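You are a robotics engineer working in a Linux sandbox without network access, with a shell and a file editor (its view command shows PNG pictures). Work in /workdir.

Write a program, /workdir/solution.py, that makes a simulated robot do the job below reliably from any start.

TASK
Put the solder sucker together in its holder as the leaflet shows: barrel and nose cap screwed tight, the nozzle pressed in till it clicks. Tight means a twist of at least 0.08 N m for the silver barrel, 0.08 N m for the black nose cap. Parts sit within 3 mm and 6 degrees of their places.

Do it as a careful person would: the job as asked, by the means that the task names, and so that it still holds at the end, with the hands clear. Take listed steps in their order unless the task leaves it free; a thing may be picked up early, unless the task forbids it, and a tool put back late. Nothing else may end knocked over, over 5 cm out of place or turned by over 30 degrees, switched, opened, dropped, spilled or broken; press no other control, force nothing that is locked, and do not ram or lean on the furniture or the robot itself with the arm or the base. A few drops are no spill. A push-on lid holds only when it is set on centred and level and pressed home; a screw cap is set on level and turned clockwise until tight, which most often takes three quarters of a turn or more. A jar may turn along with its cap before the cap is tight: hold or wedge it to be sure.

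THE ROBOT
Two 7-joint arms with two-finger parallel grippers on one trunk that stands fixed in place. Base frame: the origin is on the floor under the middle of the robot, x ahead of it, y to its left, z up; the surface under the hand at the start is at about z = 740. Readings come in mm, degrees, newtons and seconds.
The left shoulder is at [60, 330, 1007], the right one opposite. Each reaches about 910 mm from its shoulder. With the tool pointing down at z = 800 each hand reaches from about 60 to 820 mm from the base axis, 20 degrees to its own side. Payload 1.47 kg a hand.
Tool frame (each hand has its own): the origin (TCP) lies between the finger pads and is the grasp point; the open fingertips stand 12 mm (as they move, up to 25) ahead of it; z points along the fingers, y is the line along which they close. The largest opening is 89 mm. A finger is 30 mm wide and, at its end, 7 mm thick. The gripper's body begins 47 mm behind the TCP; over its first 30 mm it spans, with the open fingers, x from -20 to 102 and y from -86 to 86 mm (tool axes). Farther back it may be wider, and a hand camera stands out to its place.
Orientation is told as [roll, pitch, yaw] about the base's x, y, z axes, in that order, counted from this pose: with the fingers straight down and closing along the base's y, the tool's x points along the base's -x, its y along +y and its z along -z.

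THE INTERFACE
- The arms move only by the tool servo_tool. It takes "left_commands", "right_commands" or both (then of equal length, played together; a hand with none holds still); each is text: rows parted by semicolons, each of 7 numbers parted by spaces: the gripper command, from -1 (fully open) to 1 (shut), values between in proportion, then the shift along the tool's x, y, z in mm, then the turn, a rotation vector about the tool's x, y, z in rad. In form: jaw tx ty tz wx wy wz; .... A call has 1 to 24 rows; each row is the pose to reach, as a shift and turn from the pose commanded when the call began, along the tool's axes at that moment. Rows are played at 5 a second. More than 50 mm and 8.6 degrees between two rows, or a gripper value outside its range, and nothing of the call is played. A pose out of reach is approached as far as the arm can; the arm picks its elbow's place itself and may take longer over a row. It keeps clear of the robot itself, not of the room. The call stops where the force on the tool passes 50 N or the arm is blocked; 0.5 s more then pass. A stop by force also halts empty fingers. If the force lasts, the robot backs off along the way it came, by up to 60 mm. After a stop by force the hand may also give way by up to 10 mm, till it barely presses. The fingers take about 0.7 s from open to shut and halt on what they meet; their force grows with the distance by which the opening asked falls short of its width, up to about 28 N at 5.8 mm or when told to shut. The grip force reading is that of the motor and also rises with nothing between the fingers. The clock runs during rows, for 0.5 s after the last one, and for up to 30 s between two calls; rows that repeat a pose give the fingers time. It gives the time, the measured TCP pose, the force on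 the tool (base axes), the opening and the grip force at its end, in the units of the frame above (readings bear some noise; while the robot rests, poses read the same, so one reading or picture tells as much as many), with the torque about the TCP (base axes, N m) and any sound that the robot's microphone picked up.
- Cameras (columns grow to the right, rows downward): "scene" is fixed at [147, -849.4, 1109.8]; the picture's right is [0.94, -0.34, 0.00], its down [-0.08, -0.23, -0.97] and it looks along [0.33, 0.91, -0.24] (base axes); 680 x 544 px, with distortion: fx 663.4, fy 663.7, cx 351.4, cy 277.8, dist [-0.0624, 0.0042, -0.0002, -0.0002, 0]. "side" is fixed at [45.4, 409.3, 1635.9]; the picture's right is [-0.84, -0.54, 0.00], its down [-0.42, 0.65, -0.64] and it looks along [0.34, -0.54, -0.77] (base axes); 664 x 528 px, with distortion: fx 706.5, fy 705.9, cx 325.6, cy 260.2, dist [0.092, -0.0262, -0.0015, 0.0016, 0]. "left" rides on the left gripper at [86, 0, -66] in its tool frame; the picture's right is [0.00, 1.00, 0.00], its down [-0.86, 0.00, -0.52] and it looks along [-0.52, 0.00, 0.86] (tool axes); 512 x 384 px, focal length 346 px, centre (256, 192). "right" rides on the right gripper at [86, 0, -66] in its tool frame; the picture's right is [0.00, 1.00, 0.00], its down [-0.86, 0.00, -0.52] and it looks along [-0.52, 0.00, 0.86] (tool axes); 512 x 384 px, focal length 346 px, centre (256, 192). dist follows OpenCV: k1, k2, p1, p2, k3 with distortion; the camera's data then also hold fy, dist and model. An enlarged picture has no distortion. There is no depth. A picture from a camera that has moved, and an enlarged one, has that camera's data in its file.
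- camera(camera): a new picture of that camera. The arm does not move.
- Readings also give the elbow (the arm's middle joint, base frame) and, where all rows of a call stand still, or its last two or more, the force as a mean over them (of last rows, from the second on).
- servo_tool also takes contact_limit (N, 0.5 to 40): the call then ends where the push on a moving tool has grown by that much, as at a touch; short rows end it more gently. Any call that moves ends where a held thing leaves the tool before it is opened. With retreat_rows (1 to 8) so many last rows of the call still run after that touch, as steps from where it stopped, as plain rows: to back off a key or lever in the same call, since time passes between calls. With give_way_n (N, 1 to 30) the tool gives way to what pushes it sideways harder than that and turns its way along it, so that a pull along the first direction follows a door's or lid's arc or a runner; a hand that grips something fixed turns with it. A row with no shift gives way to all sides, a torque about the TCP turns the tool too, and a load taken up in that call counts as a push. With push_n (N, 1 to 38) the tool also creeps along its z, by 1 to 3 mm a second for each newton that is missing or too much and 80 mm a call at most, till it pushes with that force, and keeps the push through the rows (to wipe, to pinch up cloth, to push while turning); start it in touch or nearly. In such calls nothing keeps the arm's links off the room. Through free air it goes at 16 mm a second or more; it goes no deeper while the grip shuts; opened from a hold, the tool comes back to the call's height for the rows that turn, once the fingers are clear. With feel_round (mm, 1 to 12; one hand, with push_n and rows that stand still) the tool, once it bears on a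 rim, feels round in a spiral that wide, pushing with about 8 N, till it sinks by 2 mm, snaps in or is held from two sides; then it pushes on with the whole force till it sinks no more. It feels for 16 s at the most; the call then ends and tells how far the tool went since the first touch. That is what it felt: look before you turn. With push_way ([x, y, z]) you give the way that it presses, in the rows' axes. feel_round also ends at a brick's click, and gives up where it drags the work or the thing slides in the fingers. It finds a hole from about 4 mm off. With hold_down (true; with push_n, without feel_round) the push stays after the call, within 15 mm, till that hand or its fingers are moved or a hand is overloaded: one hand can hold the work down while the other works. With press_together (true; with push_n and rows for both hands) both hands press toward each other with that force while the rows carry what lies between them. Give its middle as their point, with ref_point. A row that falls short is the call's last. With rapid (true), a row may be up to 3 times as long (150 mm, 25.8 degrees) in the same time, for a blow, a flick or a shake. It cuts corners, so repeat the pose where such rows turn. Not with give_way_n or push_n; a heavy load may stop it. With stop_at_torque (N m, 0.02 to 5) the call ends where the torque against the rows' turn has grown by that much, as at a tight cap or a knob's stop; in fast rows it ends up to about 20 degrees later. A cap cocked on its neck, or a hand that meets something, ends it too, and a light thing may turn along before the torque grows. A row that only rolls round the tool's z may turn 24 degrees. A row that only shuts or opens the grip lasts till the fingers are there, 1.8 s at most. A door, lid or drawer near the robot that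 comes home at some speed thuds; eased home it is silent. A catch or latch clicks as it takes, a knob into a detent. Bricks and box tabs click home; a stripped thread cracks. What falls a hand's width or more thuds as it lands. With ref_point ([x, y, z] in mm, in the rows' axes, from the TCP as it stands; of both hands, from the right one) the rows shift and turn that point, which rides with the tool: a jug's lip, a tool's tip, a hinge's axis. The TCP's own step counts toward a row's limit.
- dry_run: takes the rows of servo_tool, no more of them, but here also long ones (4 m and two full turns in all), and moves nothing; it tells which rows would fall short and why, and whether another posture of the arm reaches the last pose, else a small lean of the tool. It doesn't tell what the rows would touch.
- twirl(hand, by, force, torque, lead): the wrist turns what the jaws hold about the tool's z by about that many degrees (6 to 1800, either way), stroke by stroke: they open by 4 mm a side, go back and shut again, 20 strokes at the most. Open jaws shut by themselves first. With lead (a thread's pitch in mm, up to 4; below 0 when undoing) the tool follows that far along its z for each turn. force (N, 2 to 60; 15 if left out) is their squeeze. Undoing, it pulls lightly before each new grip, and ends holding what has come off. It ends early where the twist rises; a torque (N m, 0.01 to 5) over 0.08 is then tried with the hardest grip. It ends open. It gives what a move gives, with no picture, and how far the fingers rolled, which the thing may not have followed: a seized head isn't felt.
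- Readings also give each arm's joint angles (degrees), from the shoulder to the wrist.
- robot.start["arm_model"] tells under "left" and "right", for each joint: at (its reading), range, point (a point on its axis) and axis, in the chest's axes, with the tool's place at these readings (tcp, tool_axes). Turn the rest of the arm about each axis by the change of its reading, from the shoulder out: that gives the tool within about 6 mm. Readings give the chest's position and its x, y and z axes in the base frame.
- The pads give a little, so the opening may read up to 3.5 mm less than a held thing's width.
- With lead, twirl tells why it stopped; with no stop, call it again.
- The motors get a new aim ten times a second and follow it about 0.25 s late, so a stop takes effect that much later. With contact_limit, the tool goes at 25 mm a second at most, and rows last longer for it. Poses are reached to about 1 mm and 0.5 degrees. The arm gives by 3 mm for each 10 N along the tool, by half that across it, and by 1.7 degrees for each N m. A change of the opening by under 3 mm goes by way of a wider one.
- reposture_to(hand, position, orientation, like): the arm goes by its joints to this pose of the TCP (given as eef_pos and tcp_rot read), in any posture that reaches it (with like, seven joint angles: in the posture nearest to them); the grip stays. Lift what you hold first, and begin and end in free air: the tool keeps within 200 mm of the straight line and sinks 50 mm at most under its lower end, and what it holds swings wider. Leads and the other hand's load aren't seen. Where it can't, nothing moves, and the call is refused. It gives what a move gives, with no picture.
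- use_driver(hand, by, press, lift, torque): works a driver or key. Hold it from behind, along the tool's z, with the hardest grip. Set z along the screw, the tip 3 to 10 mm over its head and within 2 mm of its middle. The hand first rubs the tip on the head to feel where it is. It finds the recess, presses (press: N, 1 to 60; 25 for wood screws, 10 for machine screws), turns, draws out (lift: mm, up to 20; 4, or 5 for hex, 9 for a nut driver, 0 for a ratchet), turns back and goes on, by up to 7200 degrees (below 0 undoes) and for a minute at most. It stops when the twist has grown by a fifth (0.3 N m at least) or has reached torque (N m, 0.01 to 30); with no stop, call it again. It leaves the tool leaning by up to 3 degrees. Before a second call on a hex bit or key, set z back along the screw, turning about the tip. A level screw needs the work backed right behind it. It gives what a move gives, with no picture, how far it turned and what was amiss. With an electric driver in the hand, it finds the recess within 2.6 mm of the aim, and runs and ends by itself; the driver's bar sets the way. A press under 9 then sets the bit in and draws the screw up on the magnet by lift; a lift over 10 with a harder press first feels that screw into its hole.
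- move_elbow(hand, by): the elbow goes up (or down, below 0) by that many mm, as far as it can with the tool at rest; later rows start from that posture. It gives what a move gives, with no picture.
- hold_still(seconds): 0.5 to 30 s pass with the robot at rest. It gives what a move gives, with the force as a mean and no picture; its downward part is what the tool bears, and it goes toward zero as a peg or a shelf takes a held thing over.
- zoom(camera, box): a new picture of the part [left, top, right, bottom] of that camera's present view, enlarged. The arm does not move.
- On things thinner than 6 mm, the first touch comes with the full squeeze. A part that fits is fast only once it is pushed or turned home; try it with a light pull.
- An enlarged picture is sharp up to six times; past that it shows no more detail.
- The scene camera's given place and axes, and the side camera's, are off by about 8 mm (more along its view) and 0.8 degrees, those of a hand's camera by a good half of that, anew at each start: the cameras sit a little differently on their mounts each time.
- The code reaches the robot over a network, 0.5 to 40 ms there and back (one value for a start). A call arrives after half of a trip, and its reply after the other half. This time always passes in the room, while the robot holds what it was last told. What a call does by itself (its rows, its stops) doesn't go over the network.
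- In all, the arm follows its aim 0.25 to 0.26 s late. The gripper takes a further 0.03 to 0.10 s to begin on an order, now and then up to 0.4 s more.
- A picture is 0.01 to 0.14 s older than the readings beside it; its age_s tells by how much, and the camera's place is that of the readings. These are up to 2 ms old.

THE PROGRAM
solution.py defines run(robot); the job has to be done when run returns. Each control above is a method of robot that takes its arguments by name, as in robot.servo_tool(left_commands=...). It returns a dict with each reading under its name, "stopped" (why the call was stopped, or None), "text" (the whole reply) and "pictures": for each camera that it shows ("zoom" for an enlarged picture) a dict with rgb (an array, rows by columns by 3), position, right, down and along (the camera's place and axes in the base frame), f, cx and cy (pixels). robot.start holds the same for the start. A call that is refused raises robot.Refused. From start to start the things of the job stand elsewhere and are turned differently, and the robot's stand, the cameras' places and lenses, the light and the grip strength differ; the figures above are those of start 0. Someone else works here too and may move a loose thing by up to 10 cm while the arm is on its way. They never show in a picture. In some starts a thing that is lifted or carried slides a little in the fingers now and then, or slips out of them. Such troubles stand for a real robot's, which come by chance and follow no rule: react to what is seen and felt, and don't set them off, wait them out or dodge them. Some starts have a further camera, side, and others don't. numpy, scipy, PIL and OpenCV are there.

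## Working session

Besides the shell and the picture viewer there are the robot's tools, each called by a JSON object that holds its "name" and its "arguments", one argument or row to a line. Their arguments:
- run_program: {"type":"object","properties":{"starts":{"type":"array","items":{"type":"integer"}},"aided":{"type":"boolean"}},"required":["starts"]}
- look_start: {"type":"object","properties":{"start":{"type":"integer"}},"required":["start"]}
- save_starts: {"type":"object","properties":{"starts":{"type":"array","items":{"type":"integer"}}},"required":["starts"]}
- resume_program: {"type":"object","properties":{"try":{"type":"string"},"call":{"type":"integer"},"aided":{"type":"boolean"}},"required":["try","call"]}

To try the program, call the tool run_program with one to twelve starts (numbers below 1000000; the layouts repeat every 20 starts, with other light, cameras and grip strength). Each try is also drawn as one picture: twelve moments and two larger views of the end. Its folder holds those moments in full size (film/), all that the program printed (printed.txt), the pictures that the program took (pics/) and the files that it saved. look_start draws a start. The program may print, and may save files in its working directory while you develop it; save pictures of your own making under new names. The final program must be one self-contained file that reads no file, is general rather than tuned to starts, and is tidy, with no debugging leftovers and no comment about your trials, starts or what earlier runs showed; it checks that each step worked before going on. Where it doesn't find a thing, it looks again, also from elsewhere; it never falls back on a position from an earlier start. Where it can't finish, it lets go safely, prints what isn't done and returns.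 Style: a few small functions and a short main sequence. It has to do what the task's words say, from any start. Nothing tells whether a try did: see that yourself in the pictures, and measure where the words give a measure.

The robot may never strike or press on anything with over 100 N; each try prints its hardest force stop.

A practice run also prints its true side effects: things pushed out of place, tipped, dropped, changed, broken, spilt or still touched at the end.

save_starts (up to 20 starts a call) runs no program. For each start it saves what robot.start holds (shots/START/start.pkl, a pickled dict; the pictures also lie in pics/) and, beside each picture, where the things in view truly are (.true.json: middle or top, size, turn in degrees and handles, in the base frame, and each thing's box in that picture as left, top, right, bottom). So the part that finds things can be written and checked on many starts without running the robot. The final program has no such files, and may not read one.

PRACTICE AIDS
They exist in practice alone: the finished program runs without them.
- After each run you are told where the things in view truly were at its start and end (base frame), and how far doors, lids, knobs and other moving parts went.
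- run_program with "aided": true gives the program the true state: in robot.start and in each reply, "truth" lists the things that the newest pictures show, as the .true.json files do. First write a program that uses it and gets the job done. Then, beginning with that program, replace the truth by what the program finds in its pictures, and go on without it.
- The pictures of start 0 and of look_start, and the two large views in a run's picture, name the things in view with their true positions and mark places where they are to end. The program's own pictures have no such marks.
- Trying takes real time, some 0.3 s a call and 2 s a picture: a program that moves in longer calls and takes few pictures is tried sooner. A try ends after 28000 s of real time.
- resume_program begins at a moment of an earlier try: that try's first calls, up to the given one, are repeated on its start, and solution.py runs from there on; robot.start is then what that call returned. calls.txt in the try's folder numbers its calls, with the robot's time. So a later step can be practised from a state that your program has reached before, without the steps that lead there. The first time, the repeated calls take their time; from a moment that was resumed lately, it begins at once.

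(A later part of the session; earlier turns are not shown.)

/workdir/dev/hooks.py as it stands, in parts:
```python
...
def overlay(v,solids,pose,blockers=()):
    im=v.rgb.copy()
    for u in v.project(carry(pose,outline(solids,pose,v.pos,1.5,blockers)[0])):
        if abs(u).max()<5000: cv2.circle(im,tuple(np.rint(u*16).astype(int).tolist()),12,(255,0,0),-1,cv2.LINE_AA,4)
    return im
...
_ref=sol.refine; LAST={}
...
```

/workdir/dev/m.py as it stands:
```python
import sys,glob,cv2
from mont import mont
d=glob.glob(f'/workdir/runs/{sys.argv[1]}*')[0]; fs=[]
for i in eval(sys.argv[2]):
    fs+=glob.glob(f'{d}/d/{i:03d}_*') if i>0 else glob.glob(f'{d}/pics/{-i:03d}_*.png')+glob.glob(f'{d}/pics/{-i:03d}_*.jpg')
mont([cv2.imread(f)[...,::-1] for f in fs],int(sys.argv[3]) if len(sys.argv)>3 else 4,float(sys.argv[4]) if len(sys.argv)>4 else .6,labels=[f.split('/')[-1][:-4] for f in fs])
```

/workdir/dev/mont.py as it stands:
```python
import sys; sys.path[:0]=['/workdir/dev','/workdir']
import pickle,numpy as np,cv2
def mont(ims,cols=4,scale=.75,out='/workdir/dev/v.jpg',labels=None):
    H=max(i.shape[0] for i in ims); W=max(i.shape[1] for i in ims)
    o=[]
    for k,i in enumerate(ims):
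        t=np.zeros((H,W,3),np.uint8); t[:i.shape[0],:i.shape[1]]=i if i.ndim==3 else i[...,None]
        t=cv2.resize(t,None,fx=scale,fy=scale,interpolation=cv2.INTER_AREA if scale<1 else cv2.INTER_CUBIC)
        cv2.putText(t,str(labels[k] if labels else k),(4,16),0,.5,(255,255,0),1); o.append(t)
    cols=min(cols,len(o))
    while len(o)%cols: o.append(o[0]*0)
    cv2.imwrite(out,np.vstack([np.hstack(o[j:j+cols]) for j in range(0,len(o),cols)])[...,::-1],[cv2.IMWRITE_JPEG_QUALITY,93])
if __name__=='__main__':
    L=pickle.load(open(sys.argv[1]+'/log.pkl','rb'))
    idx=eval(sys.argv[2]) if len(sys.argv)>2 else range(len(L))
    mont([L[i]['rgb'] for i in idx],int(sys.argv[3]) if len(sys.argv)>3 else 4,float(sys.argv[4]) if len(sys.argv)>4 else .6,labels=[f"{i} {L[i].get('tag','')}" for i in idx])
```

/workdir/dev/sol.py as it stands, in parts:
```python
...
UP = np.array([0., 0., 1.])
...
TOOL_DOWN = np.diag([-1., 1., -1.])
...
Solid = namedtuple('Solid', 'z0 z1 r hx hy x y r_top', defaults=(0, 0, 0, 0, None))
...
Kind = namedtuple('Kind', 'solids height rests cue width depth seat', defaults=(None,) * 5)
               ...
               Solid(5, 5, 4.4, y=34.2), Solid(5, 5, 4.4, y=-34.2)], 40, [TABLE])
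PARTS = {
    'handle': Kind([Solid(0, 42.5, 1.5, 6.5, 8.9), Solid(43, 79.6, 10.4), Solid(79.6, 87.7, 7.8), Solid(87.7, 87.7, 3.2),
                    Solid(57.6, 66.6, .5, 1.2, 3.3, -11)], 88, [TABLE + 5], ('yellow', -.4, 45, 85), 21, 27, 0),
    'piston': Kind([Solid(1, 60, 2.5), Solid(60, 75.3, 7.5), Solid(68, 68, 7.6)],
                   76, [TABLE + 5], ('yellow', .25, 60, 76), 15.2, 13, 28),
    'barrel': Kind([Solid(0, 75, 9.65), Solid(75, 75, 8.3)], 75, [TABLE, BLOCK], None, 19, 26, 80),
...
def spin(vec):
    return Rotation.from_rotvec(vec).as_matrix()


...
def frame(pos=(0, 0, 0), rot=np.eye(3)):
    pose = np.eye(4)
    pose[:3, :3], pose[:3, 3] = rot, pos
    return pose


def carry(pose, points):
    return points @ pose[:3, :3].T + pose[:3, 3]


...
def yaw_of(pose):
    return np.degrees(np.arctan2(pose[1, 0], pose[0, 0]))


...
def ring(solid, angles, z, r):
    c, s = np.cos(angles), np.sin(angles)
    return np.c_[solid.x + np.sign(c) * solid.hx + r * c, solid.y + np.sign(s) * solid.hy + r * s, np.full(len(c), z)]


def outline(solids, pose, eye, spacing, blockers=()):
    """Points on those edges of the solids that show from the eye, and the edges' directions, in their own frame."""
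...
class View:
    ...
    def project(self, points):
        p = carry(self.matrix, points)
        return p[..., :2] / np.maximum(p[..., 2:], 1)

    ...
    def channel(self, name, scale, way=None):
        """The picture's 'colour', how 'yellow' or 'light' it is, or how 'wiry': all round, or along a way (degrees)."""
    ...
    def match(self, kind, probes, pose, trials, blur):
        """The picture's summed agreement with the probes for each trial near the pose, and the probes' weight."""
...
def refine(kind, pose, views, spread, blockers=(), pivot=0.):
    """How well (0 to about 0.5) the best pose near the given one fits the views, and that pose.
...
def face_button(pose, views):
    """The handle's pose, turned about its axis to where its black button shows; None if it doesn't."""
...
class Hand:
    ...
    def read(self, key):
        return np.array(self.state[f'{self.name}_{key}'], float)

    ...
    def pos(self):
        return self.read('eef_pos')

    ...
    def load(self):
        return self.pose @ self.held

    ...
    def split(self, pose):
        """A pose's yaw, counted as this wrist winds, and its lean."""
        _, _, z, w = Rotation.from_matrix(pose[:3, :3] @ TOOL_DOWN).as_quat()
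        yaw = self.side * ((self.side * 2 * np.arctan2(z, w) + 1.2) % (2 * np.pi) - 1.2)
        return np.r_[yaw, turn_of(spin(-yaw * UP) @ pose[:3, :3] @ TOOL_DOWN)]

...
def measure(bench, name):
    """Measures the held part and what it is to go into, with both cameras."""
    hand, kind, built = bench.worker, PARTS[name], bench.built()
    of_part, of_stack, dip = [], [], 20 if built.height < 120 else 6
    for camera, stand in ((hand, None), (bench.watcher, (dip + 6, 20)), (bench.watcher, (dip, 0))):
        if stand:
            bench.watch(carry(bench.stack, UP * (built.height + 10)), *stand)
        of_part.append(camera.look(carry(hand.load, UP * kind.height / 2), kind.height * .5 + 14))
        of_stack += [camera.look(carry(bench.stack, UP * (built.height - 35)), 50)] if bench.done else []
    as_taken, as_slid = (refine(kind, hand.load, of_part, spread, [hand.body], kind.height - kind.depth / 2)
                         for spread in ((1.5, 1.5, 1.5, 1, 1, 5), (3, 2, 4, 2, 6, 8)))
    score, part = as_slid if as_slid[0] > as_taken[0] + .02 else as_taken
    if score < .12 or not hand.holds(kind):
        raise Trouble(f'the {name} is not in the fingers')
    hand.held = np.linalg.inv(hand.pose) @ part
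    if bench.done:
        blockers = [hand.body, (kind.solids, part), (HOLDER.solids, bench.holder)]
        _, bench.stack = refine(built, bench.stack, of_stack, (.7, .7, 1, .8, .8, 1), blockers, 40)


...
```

```bash
cd /workdir/dev; grep '^\[' ../runs/020_start63/o.txt | head -3 | cut -c1-1500; grep -n "contact_limit\|stopped" ../runs/020_start63/c.txt | sed -n 1,12p | cut -c1-260; sed -n '/^#29[3-9] \|^#30[0-6] /p' ../runs/020_start63/c.txt | cut -c1-200; python m.py 020_start63 "[6,7,8,9,10,11,12,13,14,15,16,21]" 4 .7
```

```text
[0.8 0. ] 7.5 [0. 0. 0.]; [-0.  -0.3] 3.9 [ 0.   0.1 -0.2]; [ 0.2 -0.2] 1.7 [-0.1 -0.2 -0.2]; [-0.  0.] 0.7 [ 0.1  0.3 -0.3]; [ 0.4 -0.1] -0.9 [0.3 0.1 0.1]; [ 0.4 -0.2] -1.0 [1.6 0.3 1.9]; [ 0.5 -0.1] -1.0 [1.5 0.4 3.9]; [ 0.5 -0.1] -1.1 [ 1.3 -0.3  8. ]; [-0.3 -0.5] -1.1 [2.3 0.6 1.3]; [-0.2 -0.3] -1.3 [ 1.  -0.   3.8]; [-0.2 -0.3] -1.3 [ 0.1 -1.2  6. ]; [0.7 0.4] -0.2 [-0.3  0.1 -0.4]; [-0.1  0. ] -1.0 [-0.  -0.   2.8]; [-0.1 -0. ] -1.0 [-0.8 -1.   4. ]; [ 0.  -0.1] -1.0 [-1.4 -2.1  7.4]; [-0.1 -0. ] -0.9 [ 0.2 -0.4  0.7]; [-0. -0.] -1.0 [-0.3 -0.4  2.5]; [-0.  -0.1] -1.0 [-1.4 -2.   6.1]; [-0.   0.2] -1.0 [-1.4 -1.4  1.3]; [0.1 0.2] -0.9 [-1.1 -1.   2.3]; [0.1 0.3] -1.1 [-1.4 -1.4  5.4]; [0.  0.2] -1.1 [-0.2 -1.8  7.8]; [-0.2  0.2] -0.9 [1.6 0.2 0.7]; [-0.1  0.3] -1.1 [ 0.7 -0.7  3.8]; [-0.1  0.3] -1.1 [1.3 0.2 5.4]; [0.  0.3] -1.2 [-1.1 -0.3  9.1]; [ 0.2 -0.8] -0.9 [-0.1  2.8  0.5]; [ 0.3 -0.5] -1.0 [-1.   0.3  4. ]; [ 0.2 -0.2] -1.2 [-1.2 -0.4  6. ]; [ 0.2 -0.1] -1.2 [-0.6 -1.5  7.8]; [ 0.2 -0. ] -1.1 [1.2 0.1 3. ]; [ 0.1 -0.2] -1.1 [0.8 0.4 4.6]; [ 0.2 -0.1] -1.2 [-0.7 -0.9  7.5]; [-0.2 -0.4] -0.9 [1.5 0.8 0.7]; [ 0.1 -0.1] -1.1 [ 0.9 -1.7  2.5]; [ 0.1 -0.1] -1.1 [ 0.5 -2.   4.7]; [-0.2  0.3] -1.3 [-0.8 -4.5  9.2]; [-0.1  0.5] -1.1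 [ 0.8 -2.1  1.4]; [-0.1  0.6] -1.1 [ 0.2 -1.9  2.4]; [-0.1  0.5] -1.2 [ 0.9 -2.   5.7]; [0.1 0.5] -1.1 [ 0.9 -1.2  7.1]; [-0.9 -0.8] -0.4 [1.6 1.8 1. ]; [-0.3 -0.5] -0.7 [-0.2  1.3  3.8]; [-0.3 -0.3] -1.3 [-1.3 -0.   6.6]; [ 0.5 -1.1] -0.3 [
[-0.1  0.2] 7.9 [0. 0. 0.]; [-0.2  0.5] 4.5 [ 0.3  0.  -0.4]; [0.3 0.3] 2.2 [ 0.   0.2 -0.3]; [0.3 0.5] 0.8 [-0.1 -0.  -0.4]; [0.3 0.5] 0.9 [ 0.2 -0.3 -0.3]; [0.4 0.1] -0.6 [ 0.3 -0.7  1.4]; [0.4 0.1] -0.7 [ 1.3 -0.6  3.8]; [ 0.5 -0. ] -0.8 [ 1.2 -0.8  5.7]; [ 0.6 -0. ] -0.9 [ 0.8 -0.2  7.2]; [-0.1 -0.5] -0.2 [1.6 0.5 1.4]; [ 0.2 -0.4] -0.5 [ 1.3 -0.6  3.2]; [ 0.1 -0.1] -0.6 [-0.5 -1.1  5.6]; [ 0.2 -0.3] -0.6 [ 0.1 -2.   9.8]; [-0.2 -0.8] -0.2 [2.  0.1 1. ]; [ 0.1 -0.5] -0.5 [ 1.3 -0.8  3.4]; [-0.1 -0.4] -0.7 [ 0.4 -2.7  6.5]; [-0.4 -0. ] 0.4 [ 0.4 -0.1  0.4]; [0.1 0.3] -0.2 [-0.7 -0.8  2. ]; [0.1 0.4] -0.3 [-1.2 -1.9  4.3]; [0.1 0.3] -0.5 [-2.2 -2.5  8.1]; [-0.1  0.1] -0.4 [-0.6 -0.6  0.7]; [0.1 0.3] -0.5 [-0.4 -0.9  2.6]; [-0.2 -0.1] -0.7 [-0.2 -2.3  5.7]; [-0.1 -0. ] -0.8 [-0.3 -1.8  7.6]; [-0.2 -0.4] -0.6 [1.9 0.4 0.9]; [-0.2 -0.3] -0.7 [ 1.  -0.2  2.2]; [-0.1 -0.2] -0.9 [ 0.  -1.1  6.6]; [ 0.2 -0.9] -0.6 [0.2 0.9 0.9]; [-0.1 -0.3] -0.7 [-1.4 -1.6  2.8]; [-0.  -0.1] -0.7 [-1.5 -2.8  6.6]; [-0.7  0.8] 0.1 [-0.4 -0.8  0.3]; [ 0.2 -0.1] -0.6 [ 0.1 -0.1  0.7]; [ 0.1 -0.2] -0.7 [-0.5 -0.9  3.8]; [ 0.2 -0.3] -0.7 [ 0.2 -1.   5.6]; [ 0.3 -0.3] -0.8 [-0.3 -1.8  9. ]; [-0.  -0.4] -0.5 [2.1 0.5 0.7]; [ 0.1 -0.3] -0.7 [ 1.2 -1.4  4. ]; [0.  0.2] -0.6 [ 0.2 -2.9  6.6]; [-0.1  0.1] -0.5 [-0.  -2.6  2.4]; [-0.1  0.2] -0.5 [ 0.3 -2.   3.6]; [-0.1  0.1] -0.6 [ 1.4 -1.2  4.1]; [ 0.1 -0. ] -0.7 [ 1.8 -0.9  7.1]; [-1.1 -1.1] 0.1 [2.2 0.5 0.7]; [-0.6 -0.7] -0.7 [ 0.7 -0.2  3.2]; [-0.7 -0.5] 
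[0.8 0.2] 8.3 [0. 0. 0.]; [ 0.2 -0. ] 5.1 [-0.1  0.2 -0.4]; [-0.1 -0.4] 2.2 [-0.1  0.  -0.1]; [ 0.4 -0.1] 1.0 [-0.2 -0.  -0.2]; [0.1 0.4] -0.4 [-0.3 -0.7  1.9]; [0.4 0.3] -0.6 [-0.1 -0.8  4.1]; [0.5 0. ] -0.8 [ 0.6 -1.3  5.7]; [ 0.7 -0.1] -0.9 [-0.  -2.1  9.5]; [-0.6 -0.9] 0.0 [2.5 0.1 1.2]; [-0.4 -1. ] -0.5 [ 1.4 -0.   3.3]; [ 0.1 -0.3] -0.8 [ 0.5 -2.1  6. ]; [-0.  -0.1] -0.8 [-0.1 -3.3  8.3]; [-0.3 -0.1] -0.5 [1.9 0.1 0.9]; [-0.   0.1] -0.7 [ 1.2 -0.4  3.4]; [0. 0.] -0.8 [ 0.6 -1.7  6. ]; [-0.1 -0.3] -0.7 [-0.   0.1  0.3]; [-0.1 -0.1] -0.7 [-1.2 -1.   2.6]; [-0.1 -0. ] -0.8 [-0.8 -1.   4.5]; [ 0.2 -0. ] -0.9 [-2.7 -2.7  8.6]; [ 0.3 -0. ] -0.8 [-0.1 -0.1  1.1]; [0.3 0.1] -0.8 [-0.2 -0.5  2.6]; [0.2 0.1] -0.8 [-0.8 -2.9  6.5]; [-0.6 -0.3] 0.3 [ 0.7 -0.3  0.3]; [ 0.3 -0.1] -0.5 [ 0.6 -0.2  1.3]; [ 0.5 -0.1] -0.7 [-0.  -0.7  4.4]; [ 0.6 -0.1] -0.8 [-0.7 -1.   6.2]; [ 0.3 -0.6] -0.8 [0.  0.7 0.8]; [-0.  -0.7] -0.8 [-0.2 -1.   2.5]; [-0.  -0.3] -0.9 [-0.7 -2.4  6.5]; [-0.7  1.2] 0.3 [ 0.5 -2.1  0.9]; [-0.2  0.2] -0.1 [-0.2 -0.4  2. ]; [ 0.2 -0.2] -0.5 [ 1.1 -0.4  3.3]; [ 0.2 -0. ] -0.9 [ 0.2 -0.2  6.7]; [-0.1 -0.8] -0.3 [1.7 0.7 0.8]; [ 0.3 -0.6] -1.0 [ 1.2 -1.2  3.8]; [ 0.4 -0.4] -1.0 [ 0.4 -2.2  6. ]; [-0.7  0.8] 0.1 [ 0.9 -2.   1.3]; [-0.5  0.6] -0.2 [-0.9 -1.6  3.5]; [-0.2  0.4] -0.4 [-0.1 -1.2  4.9]; [0.2 0.1] -0.7 [ 0.4 -1.2  6.1]; [-0.5 -0.5] -0.4 [2.3 1.  1.8]; [ 0.2 -0.3] -0.7 [ 1.4 -0.5  3.2]; [ 0.2 -0.2] -0.8 [ 0.1 -0.6  5.7]; [ 0.1 -0.3] -0.9 [-2.6 -1.6 10. ]; [ 0.6 -
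52:#97 t178.2 servo_tool right n3 {'contact_limit': 5} -> [558.9, 69.9, 867.0] [0.0, -0.1, 2.0] F[-0.7, 0.4, 0.8] T[-0.01, 0.02, -0.01] gap 32.6 0.0  [2.6, 54.2, 58.3, 76.3, -46.0, 74.1, -120.1]
53:#98 t180.5 servo_tool right n3 {'contact_limit': 5} -> [560.1, 70.8, 833.1] [-0.5, -0.2, 2.5] F[-0.6, 0.1, 0.1] T[0.03, 0.01, -0.03] gap 32.6 0.0  [2.8, 57.2, 57.5, 77.3, -49.0, 71.6, -119.2]
236:#290 t403.1 servo_tool right n5 {'contact_limit': 3} -> [560.8, 72.7, 859.3] [-0.4, -0.5, 2.6] F[-0.2, 0.4, 0.2] T[0.02, 0.01, 0.0] gap 20.6 25.7  [3.3, 55.2, 57.9, 75.7, -47.2, 73.8, -120.2]
241:#295 t408.8 servo_tool right n3 {'contact_limit': 3} -> [558.9, 71.4, 851.8] [-0.4, -0.5, 2.6] F[0.5, 0.1, 1.2] T[0.03, 0.0, 0.0] gap 20.6 26.1 stopped in row 1 (right hand): the force on the tool changed by as much as was asked; the commanded pose now lie
#293 t406.4 servo_tool right n3 {} -> [560.0, 71.4, 859.4] [-0.4, -0.5, 2.6] F[-0.9, 0.3, -0.5] T[-0.02, 0.03, 0.01] gap 20.6 25.8  [3.0, 54.9, 58.0, 76.3, -47.1, 73.6, -120.1]
#294 t407.6 servo_tool right n3 {} -> [560.0, 71.4, 859.4] [-0.4, -0.5, 2.6] F[0.7, -0.3, -0.7] T[0.0, 0.01, -0.01] gap 20.6 25.2  [3.0, 54.9, 58.0, 76.3, -47.1, 73.6, -120.1]
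#295 t408.8 servo_tool right n3 {'contact_limit': 3} -> [558.9, 71.4, 851.8] [-0.4, -0.5, 2.6] F[0.5, 0.1, 1.2] T[0.03, 0.0, 0.0] gap 20.6 26.1 stopped in row 1 (right hand): the force on the tool cha
#296 t409.9 servo_tool right n3 {} -> [558.9, 71.5, 851.8] [-0.4, -0.5, 2.6] F[-0.3, -0.4, 0.5] T[0.01, 0.0, 0.0] gap 20.6 25.2  [3.1, 55.3, 57.5, 76.9, -47.3, 72.7, -119.9]
#297 t411.5 servo_tool right n4 {} -> [558.9, 71.5, 851.8] [-0.4, -0.5, 2.6] F[-0.3, -0.1, 0.3] T[0.01, 0.02, -0.01] gap 33.5 0.1  [3.1, 55.3, 57.5, 76.9, -47.3, 72.7, -119.9]
#298 t413.2 servo_tool right n6 {} -> [559.5, 71.8, 896.4] [-0.4, -0.5, 2.6] F[0.3, 0.5, 0.0] T[0.0, -0.02, 0.02] gap 33.5 0.1  [3.6, 52.3, 58.8, 73.6, -44.7, 77.4, -121.5]
#299 t414.7 servo_tool left n5 {} -> [430.2, 360.8, 1100.3] [-0.2, -30.0, -89.8] F[-0.2, 0.4, -0.5] T[-0.02, 0.01, 0.05] gap 88.8 0.0  [23.5, -19.9, -38.2, 114.1, 17.1, 88.7, 76.4]
#300 t419.2 reposture_to left n1 {'position': [430.0, 360.0, 1100.0], 'orientation': [0, 0, 45]} -> [429.8, 360.0, 1099.8] [0.2, -0.3, 44.9] F[0.6, -0.3, 0.4] T[0.01, -0.01, -0.02] gap 88.8 0.0  [-107
#301 t421.1 servo_tool right n7 {} -> [558.9, 71.1, 1061.0] [-0.4, -0.3, 2.7] F[0.3, 0.4, 0.4] T[0.03, 0.04, -0.04] gap 33.5 0.1  [19.0, 49.7, 56.1, 40.0, -40.9, 103.0, -130.6]
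#302 t424.4 servo_tool right n14 {} -> [429.2, -358.1, 1099.8] [0.2, 0.1, -45.3] F[0.3, -1.0, -0.8] T[0.01, -0.02, 0.02] gap 33.5 0.0  [-109.1, 41.7, 130.0, 113.6, -30.6, 95.2, -108.7]
#303 t426.1 servo_tool right n4 {} -> [429.3, -358.3, 1099.8] [0.2, 0.1, -45.3] F[0.2, 0.1, 0.2] T[0.02, 0.01, 0.01] gap 89.0 0.0  [-109.1, 41.7, 129.9, 113.6, -30.6, 95.2, -108.7]
#304 t426.9 reposture_to right n1 {'position': [430.0, -360.0, 1100.0], 'orientation': [0, 0, -45]} -> [429.9, -359.6, 1099.8] [0.2, 0.1, -45.2] F[0.2, -1.3, -0.3] T[0.03, -0.01, 0.0] gap 89.0 0.1  [-
#305 t429.5 servo_tool left n10 {} -> [483.6, 203.1, 1099.6] [-0.4, 28.9, 0.0] F[0.6, -0.5, -0.1] T[-0.02, -0.02, 0.0] gap 88.8 0.0  [-33.6, 42.0, 81.3, 67.2, -22.6, 123.8, -137.4]
#306 t432.0 servo_tool right n10 {} -> [480.7, -56.8, 1097.1] [-0.5, 29.1, -0.1] F[0.0, -0.8, -0.6] T[0.01, -0.02, 0.04] gap 89.0 0.1  [-1.7, 48.6, 70.4, 45.5, -23.7, 126.6, -126.3]
```

View /workdir/dev/v.jpg

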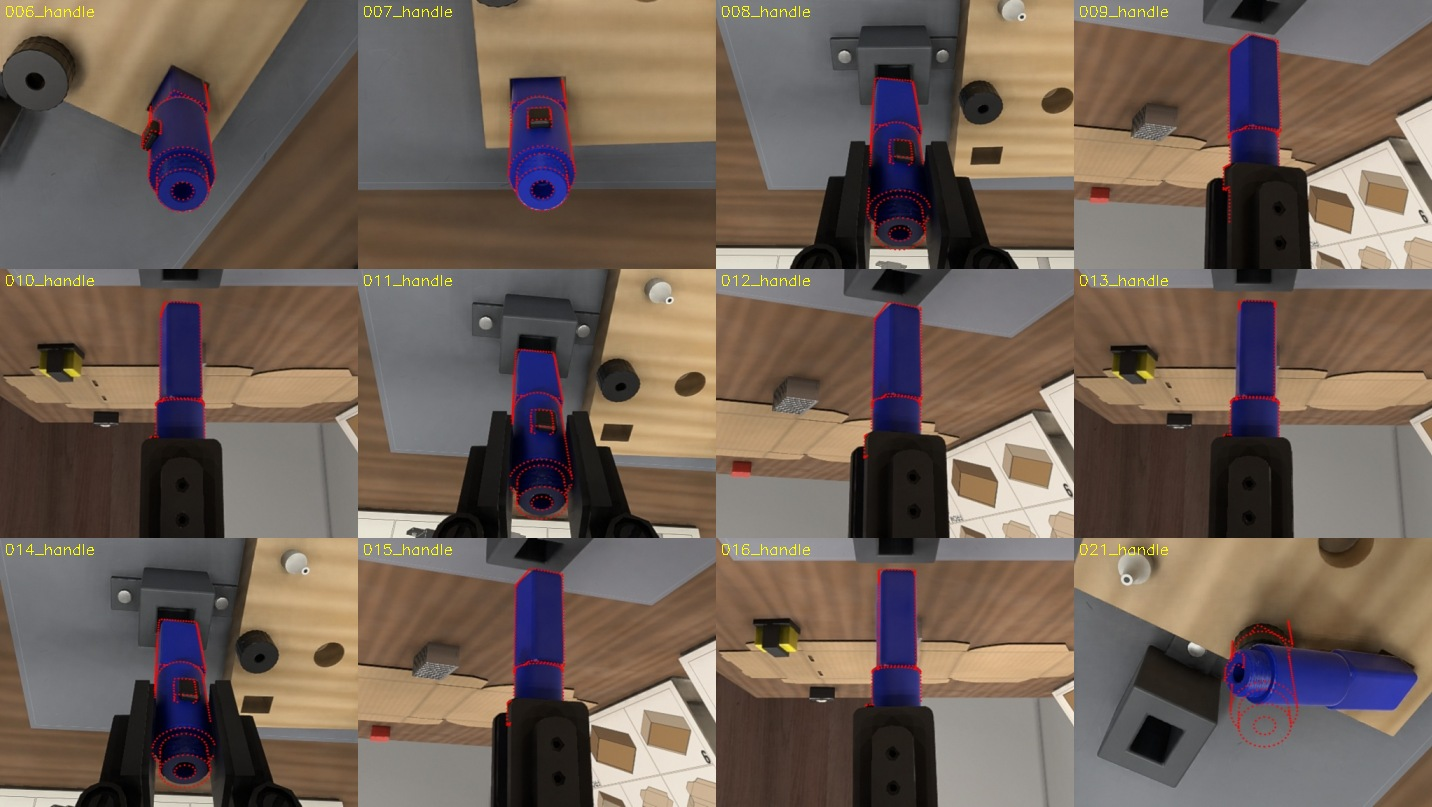

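```bash
cd /workdir/dev; cat > t12.py <<'E'
import pickle,glob,numpy as np,cv2,sys
import hooks,sol
from sol import *
from mont import mont
ims=[]
for d in sorted(glob.glob('/workdir/runs/020_*/fits.pkl'))+sorted(glob.glob('/workdir/runs/019_*/fits.pkl')):
    out=[]
    for f in pickle.load(open(d,'rb')):
        if f['name']=='handle' and f['pose'][2,3]>780:
            tool=f['blockers'][0][1]
            ty=yaw_of(tool@frame(rot=TOOL_DOWN))
            out.append(f"tool {ty:.1f} prior {yaw_of(f['pose'])-ty:.1f} fit {yaw_of(f['result'])-ty:.1f}")
            if 'start63' in d:
                v=f['views'][0]; ims.append(v.rgb)
    print(d.split('/')[-2],' | '.join(out))
mont(ims,3,1.)
E
python t12.py
```

```text
>> 020_start61 tool -1.1 prior 0.2 fit 0.4
020_start61 tool -1.1 prior 0.2 fit 0.4
>> 020_start63 tool -0.6 prior -0.3 fit -5.7 | tool 5.3 prior -5.7 fit -5.2 | tool 4.8 prior -5.2 fit -5.3
020_start63 tool -0.6 prior -0.3 fit -5.7 | tool 5.3 prior -5.7 fit -5.2 | tool 4.8 prior -5.2 fit -5.3
>> 020_start64 tool -0.4 prior 0.3 fit -0.8
020_start64 tool -0.4 prior 0.3 fit -0.8
>> 020_start68 tool -0.7 prior -0.0 fit -2.3
020_start68 tool -0.7 prior -0.0 fit -2.3
>> 020_start73 tool -1.2 prior -0.0 fit 1.3
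020_start73 tool -1.2 prior -0.0 fit 1.3
>> 020_start75 tool -0.6 prior -0.0 fit 0.4
020_start75 tool -0.6 prior -0.0 fit 0.4
>> 020_start77 tool -0.6 prior 0.1 fit 0.1
020_start77 tool -0.6 prior 0.1 fit 0.1
>> 020_start78 tool 0.0 prior -0.1 fit -0.9
020_start78 tool 0.0 prior -0.1 fit -0.9
>> 019_start42 tool -0.4 prior 0.0 fit -0.1
019_start42 tool -0.4 prior 0.0 fit -0.1
>> 019_start46 tool -0.1 prior -0.1 fit 0.6
019_start46 tool -0.1 prior -0.1 fit 0.6
>> 019_start47 tool -0.7 prior -0.0 fit -0.6
019_start47 tool -0.7 prior -0.0 fit -0.6
>> 019_start50 tool -0.3 prior -0.3 fit -7.4 | tool 6.7 prior -7.4 fit -8.3 | tool 7.7 prior -8.3 fit -10.1
019_start50 tool -0.3 prior -0.3 fit -7.4 | tool 6.7 prior -7.4 fit -8.3 | tool 7.7 prior -8.3 fit -10.1
>> 019_start52 tool -0.1 prior -0.1 fit 2.2
019_start52 tool -0.1 prior -0.1 fit 2.2
>> 019_start55 
019_start55 
>> 019_start56 tool -0.7 prior 0.0 fit -0.5
019_start56 tool -0.7 prior 0.0 fit -0.5
>> 019_start57 tool 0.0 prior 0.0 fit -0.6
019_start57 tool 0.0 prior 0.0 fit -0.6
```

View /workdir/dev/v.jpg

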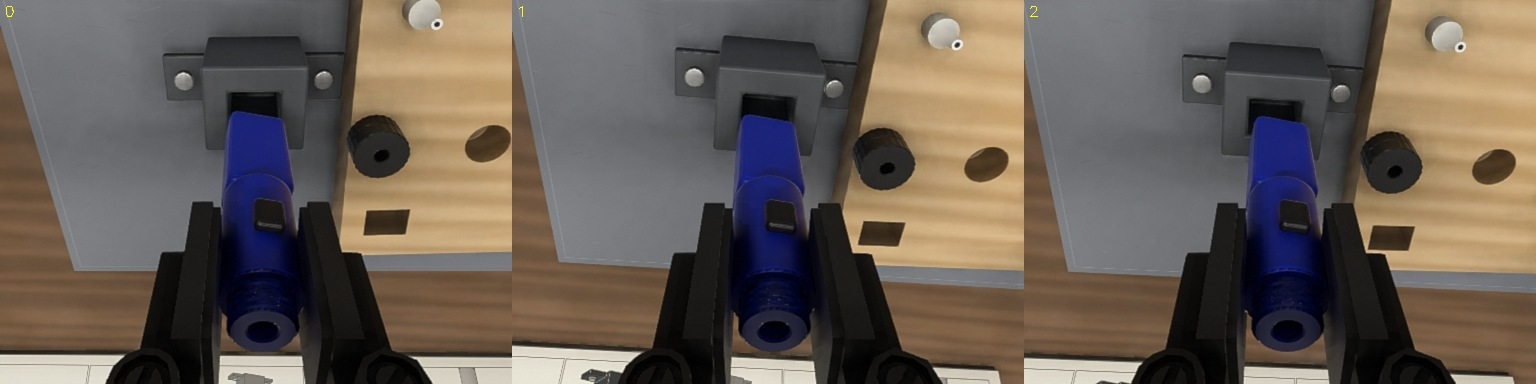

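```bash
cd /workdir/dev; cat > t12.py <<'E'
import pickle,glob,numpy as np,cv2,sys
import hooks,sol
from sol import *
from mont import mont
print=__builtins__.print
ims=[]
K=PARTS['handle']
for d in sorted(glob.glob('/workdir/runs/020_*/fits.pkl'))+sorted(glob.glob('/workdir/runs/019_start50/fits.pkl')):
    for f in pickle.load(open(d,'rb')):
        if f['name']=='handle' and f['pose'][2,3]>780:
            tool=f['blockers'][0][1]
            ty=yaw_of(tool@frame(rot=TOOL_DOWN)); p=f['result']
            fb=face_button(p,f['views'])
            res=[]
            for sol_ids in ([0,1,2,3,4],[0],[4]):
                sc=[]
                ys=np.arange(-20,21,1.)
                for y in ys:
                    q=p@frame(rot=spin(UP*np.radians(y+ty-yaw_of(p))))
                    own=[([s for i,s in enumerate(K.solids) if i not in sol_ids],q)]
                    m=[v.match(K,outline([K.solids[i] for i in sol_ids],q,v.pos,.7,f['blockers']+own),q,q[None],.25) for v in f['views']]
                    sc.append(sum(a[0] for a,b in m)/(sum(b for a,b in m)+5))
                res.append(f'{ys[np.argmax(sc)]:.0f} ({max(sc):.2f})')
            s2,p2=hooks._ref(K,fb,f['views'],(1,1,1,1,1,3),f['blockers'],f['pivot'])
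            print(d.split('/')[-2],f"fit {yaw_of(p)-ty:.1f} {f['score']:.3f} button {yaw_of(fb)-ty:.1f} refit {yaw_of(p2)-ty:.1f} {s2:.3f}",res)
            if 'start63' in d and not ims:
                ims=[hooks.overlay(v,K.solids,q,f['blockers']) for q in (p,p2) for v in f['views']]
mont(ims,3,1.)
E
python t12.py
```

```text
020_start61 fit 0.4 0.357 button -2.6 refit 1.4 0.342 ['0 (0.36)', '0 (0.40)', '-1 (0.37)']
020_start63 fit -5.7 0.359 button -17.7 refit -6.5 0.357 ['-6 (0.36)', '-6 (0.46)', '-12 (0.37)']
020_start63 fit -5.2 0.369 button -20.2 refit -7.9 0.346 ['-5 (0.38)', '-5 (0.49)', '-13 (0.36)']
020_start63 fit -5.3 0.346 button -17.3 refit -10.7 0.333 ['-5 (0.37)', '-5 (0.47)', '-13 (0.35)']
020_start64 fit -0.8 0.366 button -3.8 refit -0.5 0.367 ['1 (0.37)', '1 (0.46)', '-1 (0.29)']
020_start68 fit -2.3 0.338 button 0.7 refit -0.4 0.317 ['-4 (0.34)', '-4 (0.42)', '1 (0.31)']
020_start73 fit 1.3 0.356 button -124.7 refit -126.1 0.234 ['2 (0.37)', '2 (0.45)', '1 (0.36)']
020_start75 fit 0.4 0.357 button -2.6 refit 0.4 0.359 ['1 (0.38)', '1 (0.41)', '0 (0.37)']
020_start77 fit 0.1 0.356 button -2.9 refit 0.2 0.358 ['-1 (0.37)', '1 (0.41)', '-1 (0.39)']
020_start78 fit -0.9 0.345 button -3.9 refit -1.1 0.344 ['-1 (0.35)', '1 (0.42)', '-2 (0.31)']
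019_start50 fit -7.4 0.350 button -16.4 refit -10.2 0.350 ['-8 (0.36)', '-8 (0.49)', '-13 (0.40)']
019_start50 fit -8.3 0.342 button -17.3 refit -11.4 0.347 ['-9 (0.36)', '-9 (0.44)', '-14 (0.32)']
019_start50 fit -10.1 0.346 button -19.1 refit -12.3 0.350 ['-10 (0.36)', '-10 (0.43)', '-14 (0.34)']
```

View /workdir/dev/v.jpg

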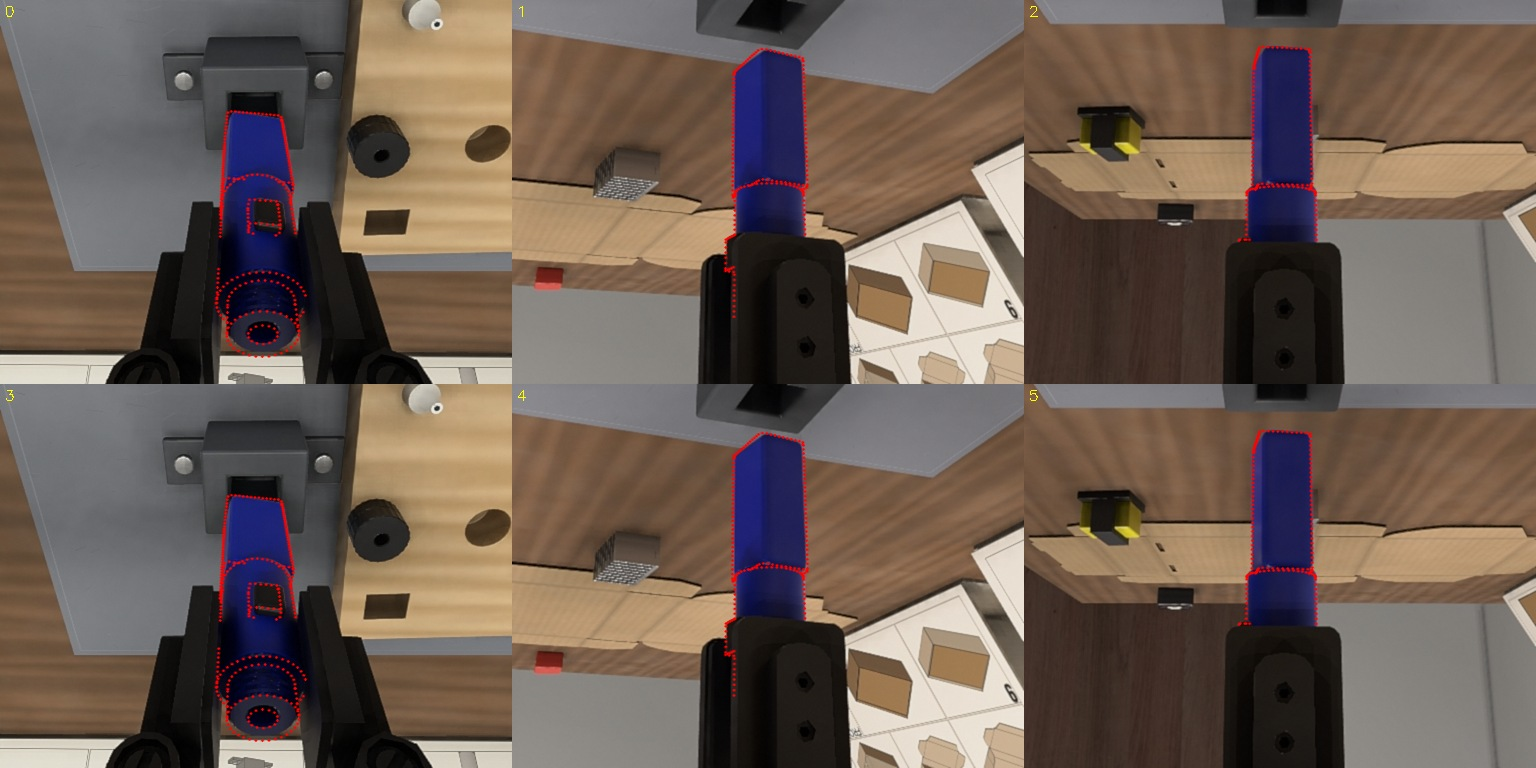

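```bash
cd /workdir/dev; cat > t13.py <<'E'
import pickle,glob,numpy as np,cv2,sys,time
import sol
from sol import *
from scipy.optimize import minimize
def model(x):
    r,wx,wy,z0,z1,R,z2,rs,z3,rb,b0,b1,bx,by=x
    return PARTS['handle']._replace(solids=[Solid(z0,z1,r,wx-r,wy-r),Solid(z1+.5,z2,R),Solid(z2,z3,rs),Solid(z3,z3,rb),Solid(b0,b1,.5,1.2,by-.5,-bx+1.7)])
x=np.array([1.5,8,10.4,0,42.5,10.4,79.6,7.8,87.7,3.2,57.6,66.6,12.7,3.8])
def sweep(K,p,f):
    best=[]
    for y in np.arange(-20,21,1.):
        q=p@frame(rot=spin(UP*np.radians(y)))
        m=[v.match(K,outline(K.solids[4:],q,v.pos,.7,f['blockers']+[(K.solids[:4],q)]),q,q[None],.25) for v in f['views']]
        best.append((sum(a[0] for a,b in m)/(sum(b for a,b in m)+5),y,q))
    return max(best,key=lambda b:b[0])[2]
F=[]
for d in sorted(glob.glob('/workdir/runs/020_*/fits.pkl'))[:6]+sorted(glob.glob('/workdir/runs/019_start50/fits.pkl')):
    for f in pickle.load(open(d,'rb')):
        if f['name']=='handle' and f['score']>.3:
            f['held']=f['pose'][2,3]>780
            if f['held']: f['result']=sweep(model(x),f['result'],f)
            F.append(f)
print(len(F))
def total(x):
    K=model(x); t=0
    for f in F:
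        q=f['result']; m=[v.match(K,outline(K.solids,q,v.pos,1.,f['blockers']),q,q[None],.2) for v in f['views']]
        t+=sum(a[0] for a,b in m)/(sum(b for a,b in m)+20)
    return t/len(F)
for it in range(3):
    for f in F:
        f['result']=refine(model(x),f['result'],f['views'],(.6,.6,.8 if f['held'] else .05,.5,.5,.2),f['blockers'],f['pivot'])[1]
        for v in f['views']:
            for k in list(v.fields)[:-1]: del v.fields[k]
    for i in range(len(x)):
        st=np.array([-1,-.5,0,.5,1])*(1.5 if i in(0,3,4) else .8 if i in (6,8,10,11,12) else .4)
        sc=[total(x+np.eye(len(x))[i]*s) for s in st]; x[i]+=st[np.argmax(sc)]
    print(it,round(max(sc),4),x.round(2),[round(float((f['result']-f['pose'])[2,3]),1) for f in F if f['held']],flush=True)
E
time python t13.py
```

```text
24
0 0.4005 [ 3.   7.8 10.4  0.  42.5 10.4 79.6  7.8 87.7  3.4 57.6 67.4 12.7  3.6] [1.2, 1.3, 0.3, 0.1, 1.0, 1.4, 1.4, 1.3, 1.4, -0.1, -0.0]
1 0.4138 [ 3.   7.8 10.4  0.  42.5 10.4 79.6  7.8 87.7  3.4 58.  67.4 13.1  3.6] [1.2, 1.4, 0.3, 0.1, 1.0, 1.4, 1.3, 1.2, 1.4, -0.2, -0.0]
2 0.4179 [ 3.   7.8 10.4  0.  42.5 10.4 79.6  7.8 87.7  3.4 58.8 67.4 13.1  3.6] [0.9, 1.4, 0.3, 0.1, 1.0, 1.4, 1.3, 1.0, 0.9, -0.2, -0.1]
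real	4m21.776s
user	4m47.016s
sys	0m1.530s
```

```bash
cd /workdir/dev; python - <<'E'
s=open('sol.py').read()
def rep(a,b,n=1):
    global s
    assert s.count(a)==n,(s.count(a),a)
    s=s.replace(a,b)
rep('''    'handle': Kind([Solid(0, 42.5, 1.5, 6.5, 8.9), Solid(43, 79.6, 10.4), Solid(79.6, 87.7, 7.8), Solid(87.7, 87.7, 3.2),
                    Solid(57.6, 66.6, .5, 1.2, 3.3, -11)], 88,''','''    'handle': Kind([Solid(0, 42.5, 3, 4.8, 7.4), Solid(43, 79.6, 10.4), Solid(79.6, 87.7, 7.8), Solid(87.7, 87.7, 3.4),
                    *BUTTON.solids], 88,''')
rep('''PARTS = {
''','''BUTTON = Kind([Solid(58.6, 67.4, .5, 1.2, 3.1, -11.4)], 88)
PARTS = {
''')
rep('''    hand.held = np.linalg.inv(hand.pose) @ part
    if bench.done:
''','''    if name == 'handle':
        _, part = refine(BUTTON, part, of_part, (0, 0, 0, 0, 0, 12), [hand.body, (kind.solids[:2], part)])
    hand.held = np.linalg.inv(hand.pose) @ part
    if bench.done:
''')
rep("((1.5, 1.5, 1.5, 1, 1, 5), (3, 2, 4, 2, 6, 8))","((1.5, 1.5, 1.5, 1, 1, 4), (3, 2, 4, 2, 6, 8))")
open('sol.py','w').write(s)
E
cat > t12.py <<'E'
import pickle,glob,numpy as np,cv2,sys
import sol
from sol import *
K=PARTS['handle']
for d in sorted(glob.glob('/workdir/runs/020_*/fits.pkl'))+sorted(glob.glob('/workdir/runs/019_start5[02]/fits.pkl')):
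    for f in pickle.load(open(d,'rb')):
        if f['name']=='handle' and f['pose'][2,3]>780:
            tool=f['blockers'][0][1]
            ty=yaw_of(tool@frame(rot=TOOL_DOWN))
            s,p=refine(K,f['pose'],f['views'],(1.5,1.5,1.5,1,1,4),f['blockers'],f['pivot'])
            s2,p2=refine(BUTTON,p,f['views'],(0,0,0,0,0,12),f['blockers']+[(K.solids[:2],p)])
            print(d.split('/')[-2],f"fit {yaw_of(p)-ty:.1f} {s:.3f} button {yaw_of(p2)-ty:.1f} {s2:.3f}")
E
python t12.py
```

```text
020_start61 fit 0.0 0.404 button -0.8 0.312
020_start63 fit -10.2 0.410 button -10.8 0.216
020_start63 fit -10.8 0.402 button -11.6 0.245
020_start63 fit -11.2 0.404 button -11.9 0.226
020_start64 fit -0.6 0.417 button -0.6 0.255
020_start68 fit 0.4 0.391 button 0.5 0.220
020_start73 fit 0.1 0.443 button 0.1 0.248
020_start75 fit 0.2 0.404 button 0.1 0.275
020_start77 fit -0.9 0.426 button -0.9 0.230
020_start78 fit -0.8 0.400 button -1.2 0.272
019_start50 fit -11.8 0.401 button -12.2 0.323
019_start50 fit -11.4 0.386 button -12.7 0.329
019_start50 fit -12.2 0.389 button -13.1 0.323
019_start52 fit 0.5 0.421 button 0.4 0.334
```

```bash
cd /workdir/dev; python - <<'E'
s=open('sol.py').read()
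def rep(a,b,n=1):
    global s
    assert s.count(a)==n,(s.count(a),a)
    s=s.replace(a,b)
rep("*BUTTON.solids], 88,","Solid(58.6, 67.4, .5, 1.2, 3.1, -11.4)], 88,")
rep('''BUTTON = Kind([Solid(58.6, 67.4, .5, 1.2, 3.1, -11.4)], 88)
''','')
rep('''    if name == 'handle':
        _, part = refine(BUTTON, part, of_part, (0, 0, 0, 0, 0, 12), [hand.body, (kind.solids[:2], part)])
''','')
rep("((1.5, 1.5, 1.5, 1, 1, 4), (3, 2, 4, 2, 6, 8))","((1.5, 1.5, 1.5, 1, 1, 7), (3, 2, 4, 2, 6, 12))")
open('sol.py','w').write(s)
E
cat > t11.py <<'E'
import pickle,glob,numpy as np,cv2
import sol
from sol import *
from mont import mont
ims=[]
for d in sorted(glob.glob('/workdir/runs/020_*/fits.pkl')):
    out=[]
    for f in pickle.load(open(d,'rb')):
        if f['name']=='stack' and f['kind'].solids[0].z0==f['kind'].solids[0].z1:
            v=f['views'][0] if len(f['views'])==1 or f['views'][0].pos[2]<f['views'][1].pos[2] else f['views'][1]
            h=f['kind'].height; c=v.project(carry(f['pose'],UP*h)).astype(int)
            if len(ims)<16: ims.append(cv2.resize(v.rgb[max(c[1]-80,0):c[1]+80,c[0]-80:c[0]+80],(200,200),interpolation=cv2.INTER_CUBIC))
            ang=np.arange(36)*np.pi/18
            def rings(name,radii,z):
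                px=v.project(np.array([carry(f['pose'],ring(Solid(0,0,0),ang,z,r)) for r in radii])).astype(np.float32)
                return cv2.remap(v.channel(name,1),px,None,cv2.INTER_LINEAR)
            if h==40:
                a=rings('light',np.arange(4,7.6,.3),h); out.append(f'spring {np.median(a.max(0)-a.min(0)):.2f} {np.median(a.max(0))-np.median(rings("light",np.arange(8,10,.3),51).max(0)):.2f}')
            else:
                out.append(f'filter {np.median(rings("yellow",[1,2,3],h))-np.median(rings("yellow",[8.8],h+1)):.2f} abs {np.median(rings("yellow",[1,2,3],h)):.2f}')
    print(d.split('/')[-2],out)
mont(ims,8,1.)
E
python t11.py
```

```text
020_start61 ['spring 1.16 -1.47', 'spring 2.00 -0.06', 'filter -0.03 abs -0.14', 'filter 0.80 abs 0.71']
020_start63 []
020_start64 ['spring 1.36 -1.06', 'spring 2.26 -0.03', 'filter -0.04 abs -0.07', 'filter -0.04 abs -0.07', 'filter 0.70 abs 0.79']
020_start68 ['spring 1.08 -1.75', 'spring 2.19 -0.01', 'filter -0.04 abs -0.17', 'filter 0.81 abs 0.71']
020_start73 ['spring 1.26 -1.66', 'spring 2.14 0.00', 'filter -0.03 abs -0.06', 'filter 0.67 abs 0.79']
020_start75 ['spring 1.08 -1.66', 'spring 1.80 -0.03', 'filter -0.05 abs -0.14', 'filter 0.78 abs 0.72']
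020_start77 ['spring 1.23 -1.43', 'spring 1.89 0.00', 'filter -0.02 abs -0.12', 'filter 0.81 abs 0.75']
020_start78 ['spring 1.22 -1.56', 'spring 2.15 0.00', 'filter -0.04 abs -0.12', 'filter 0.77 abs 0.74']
```

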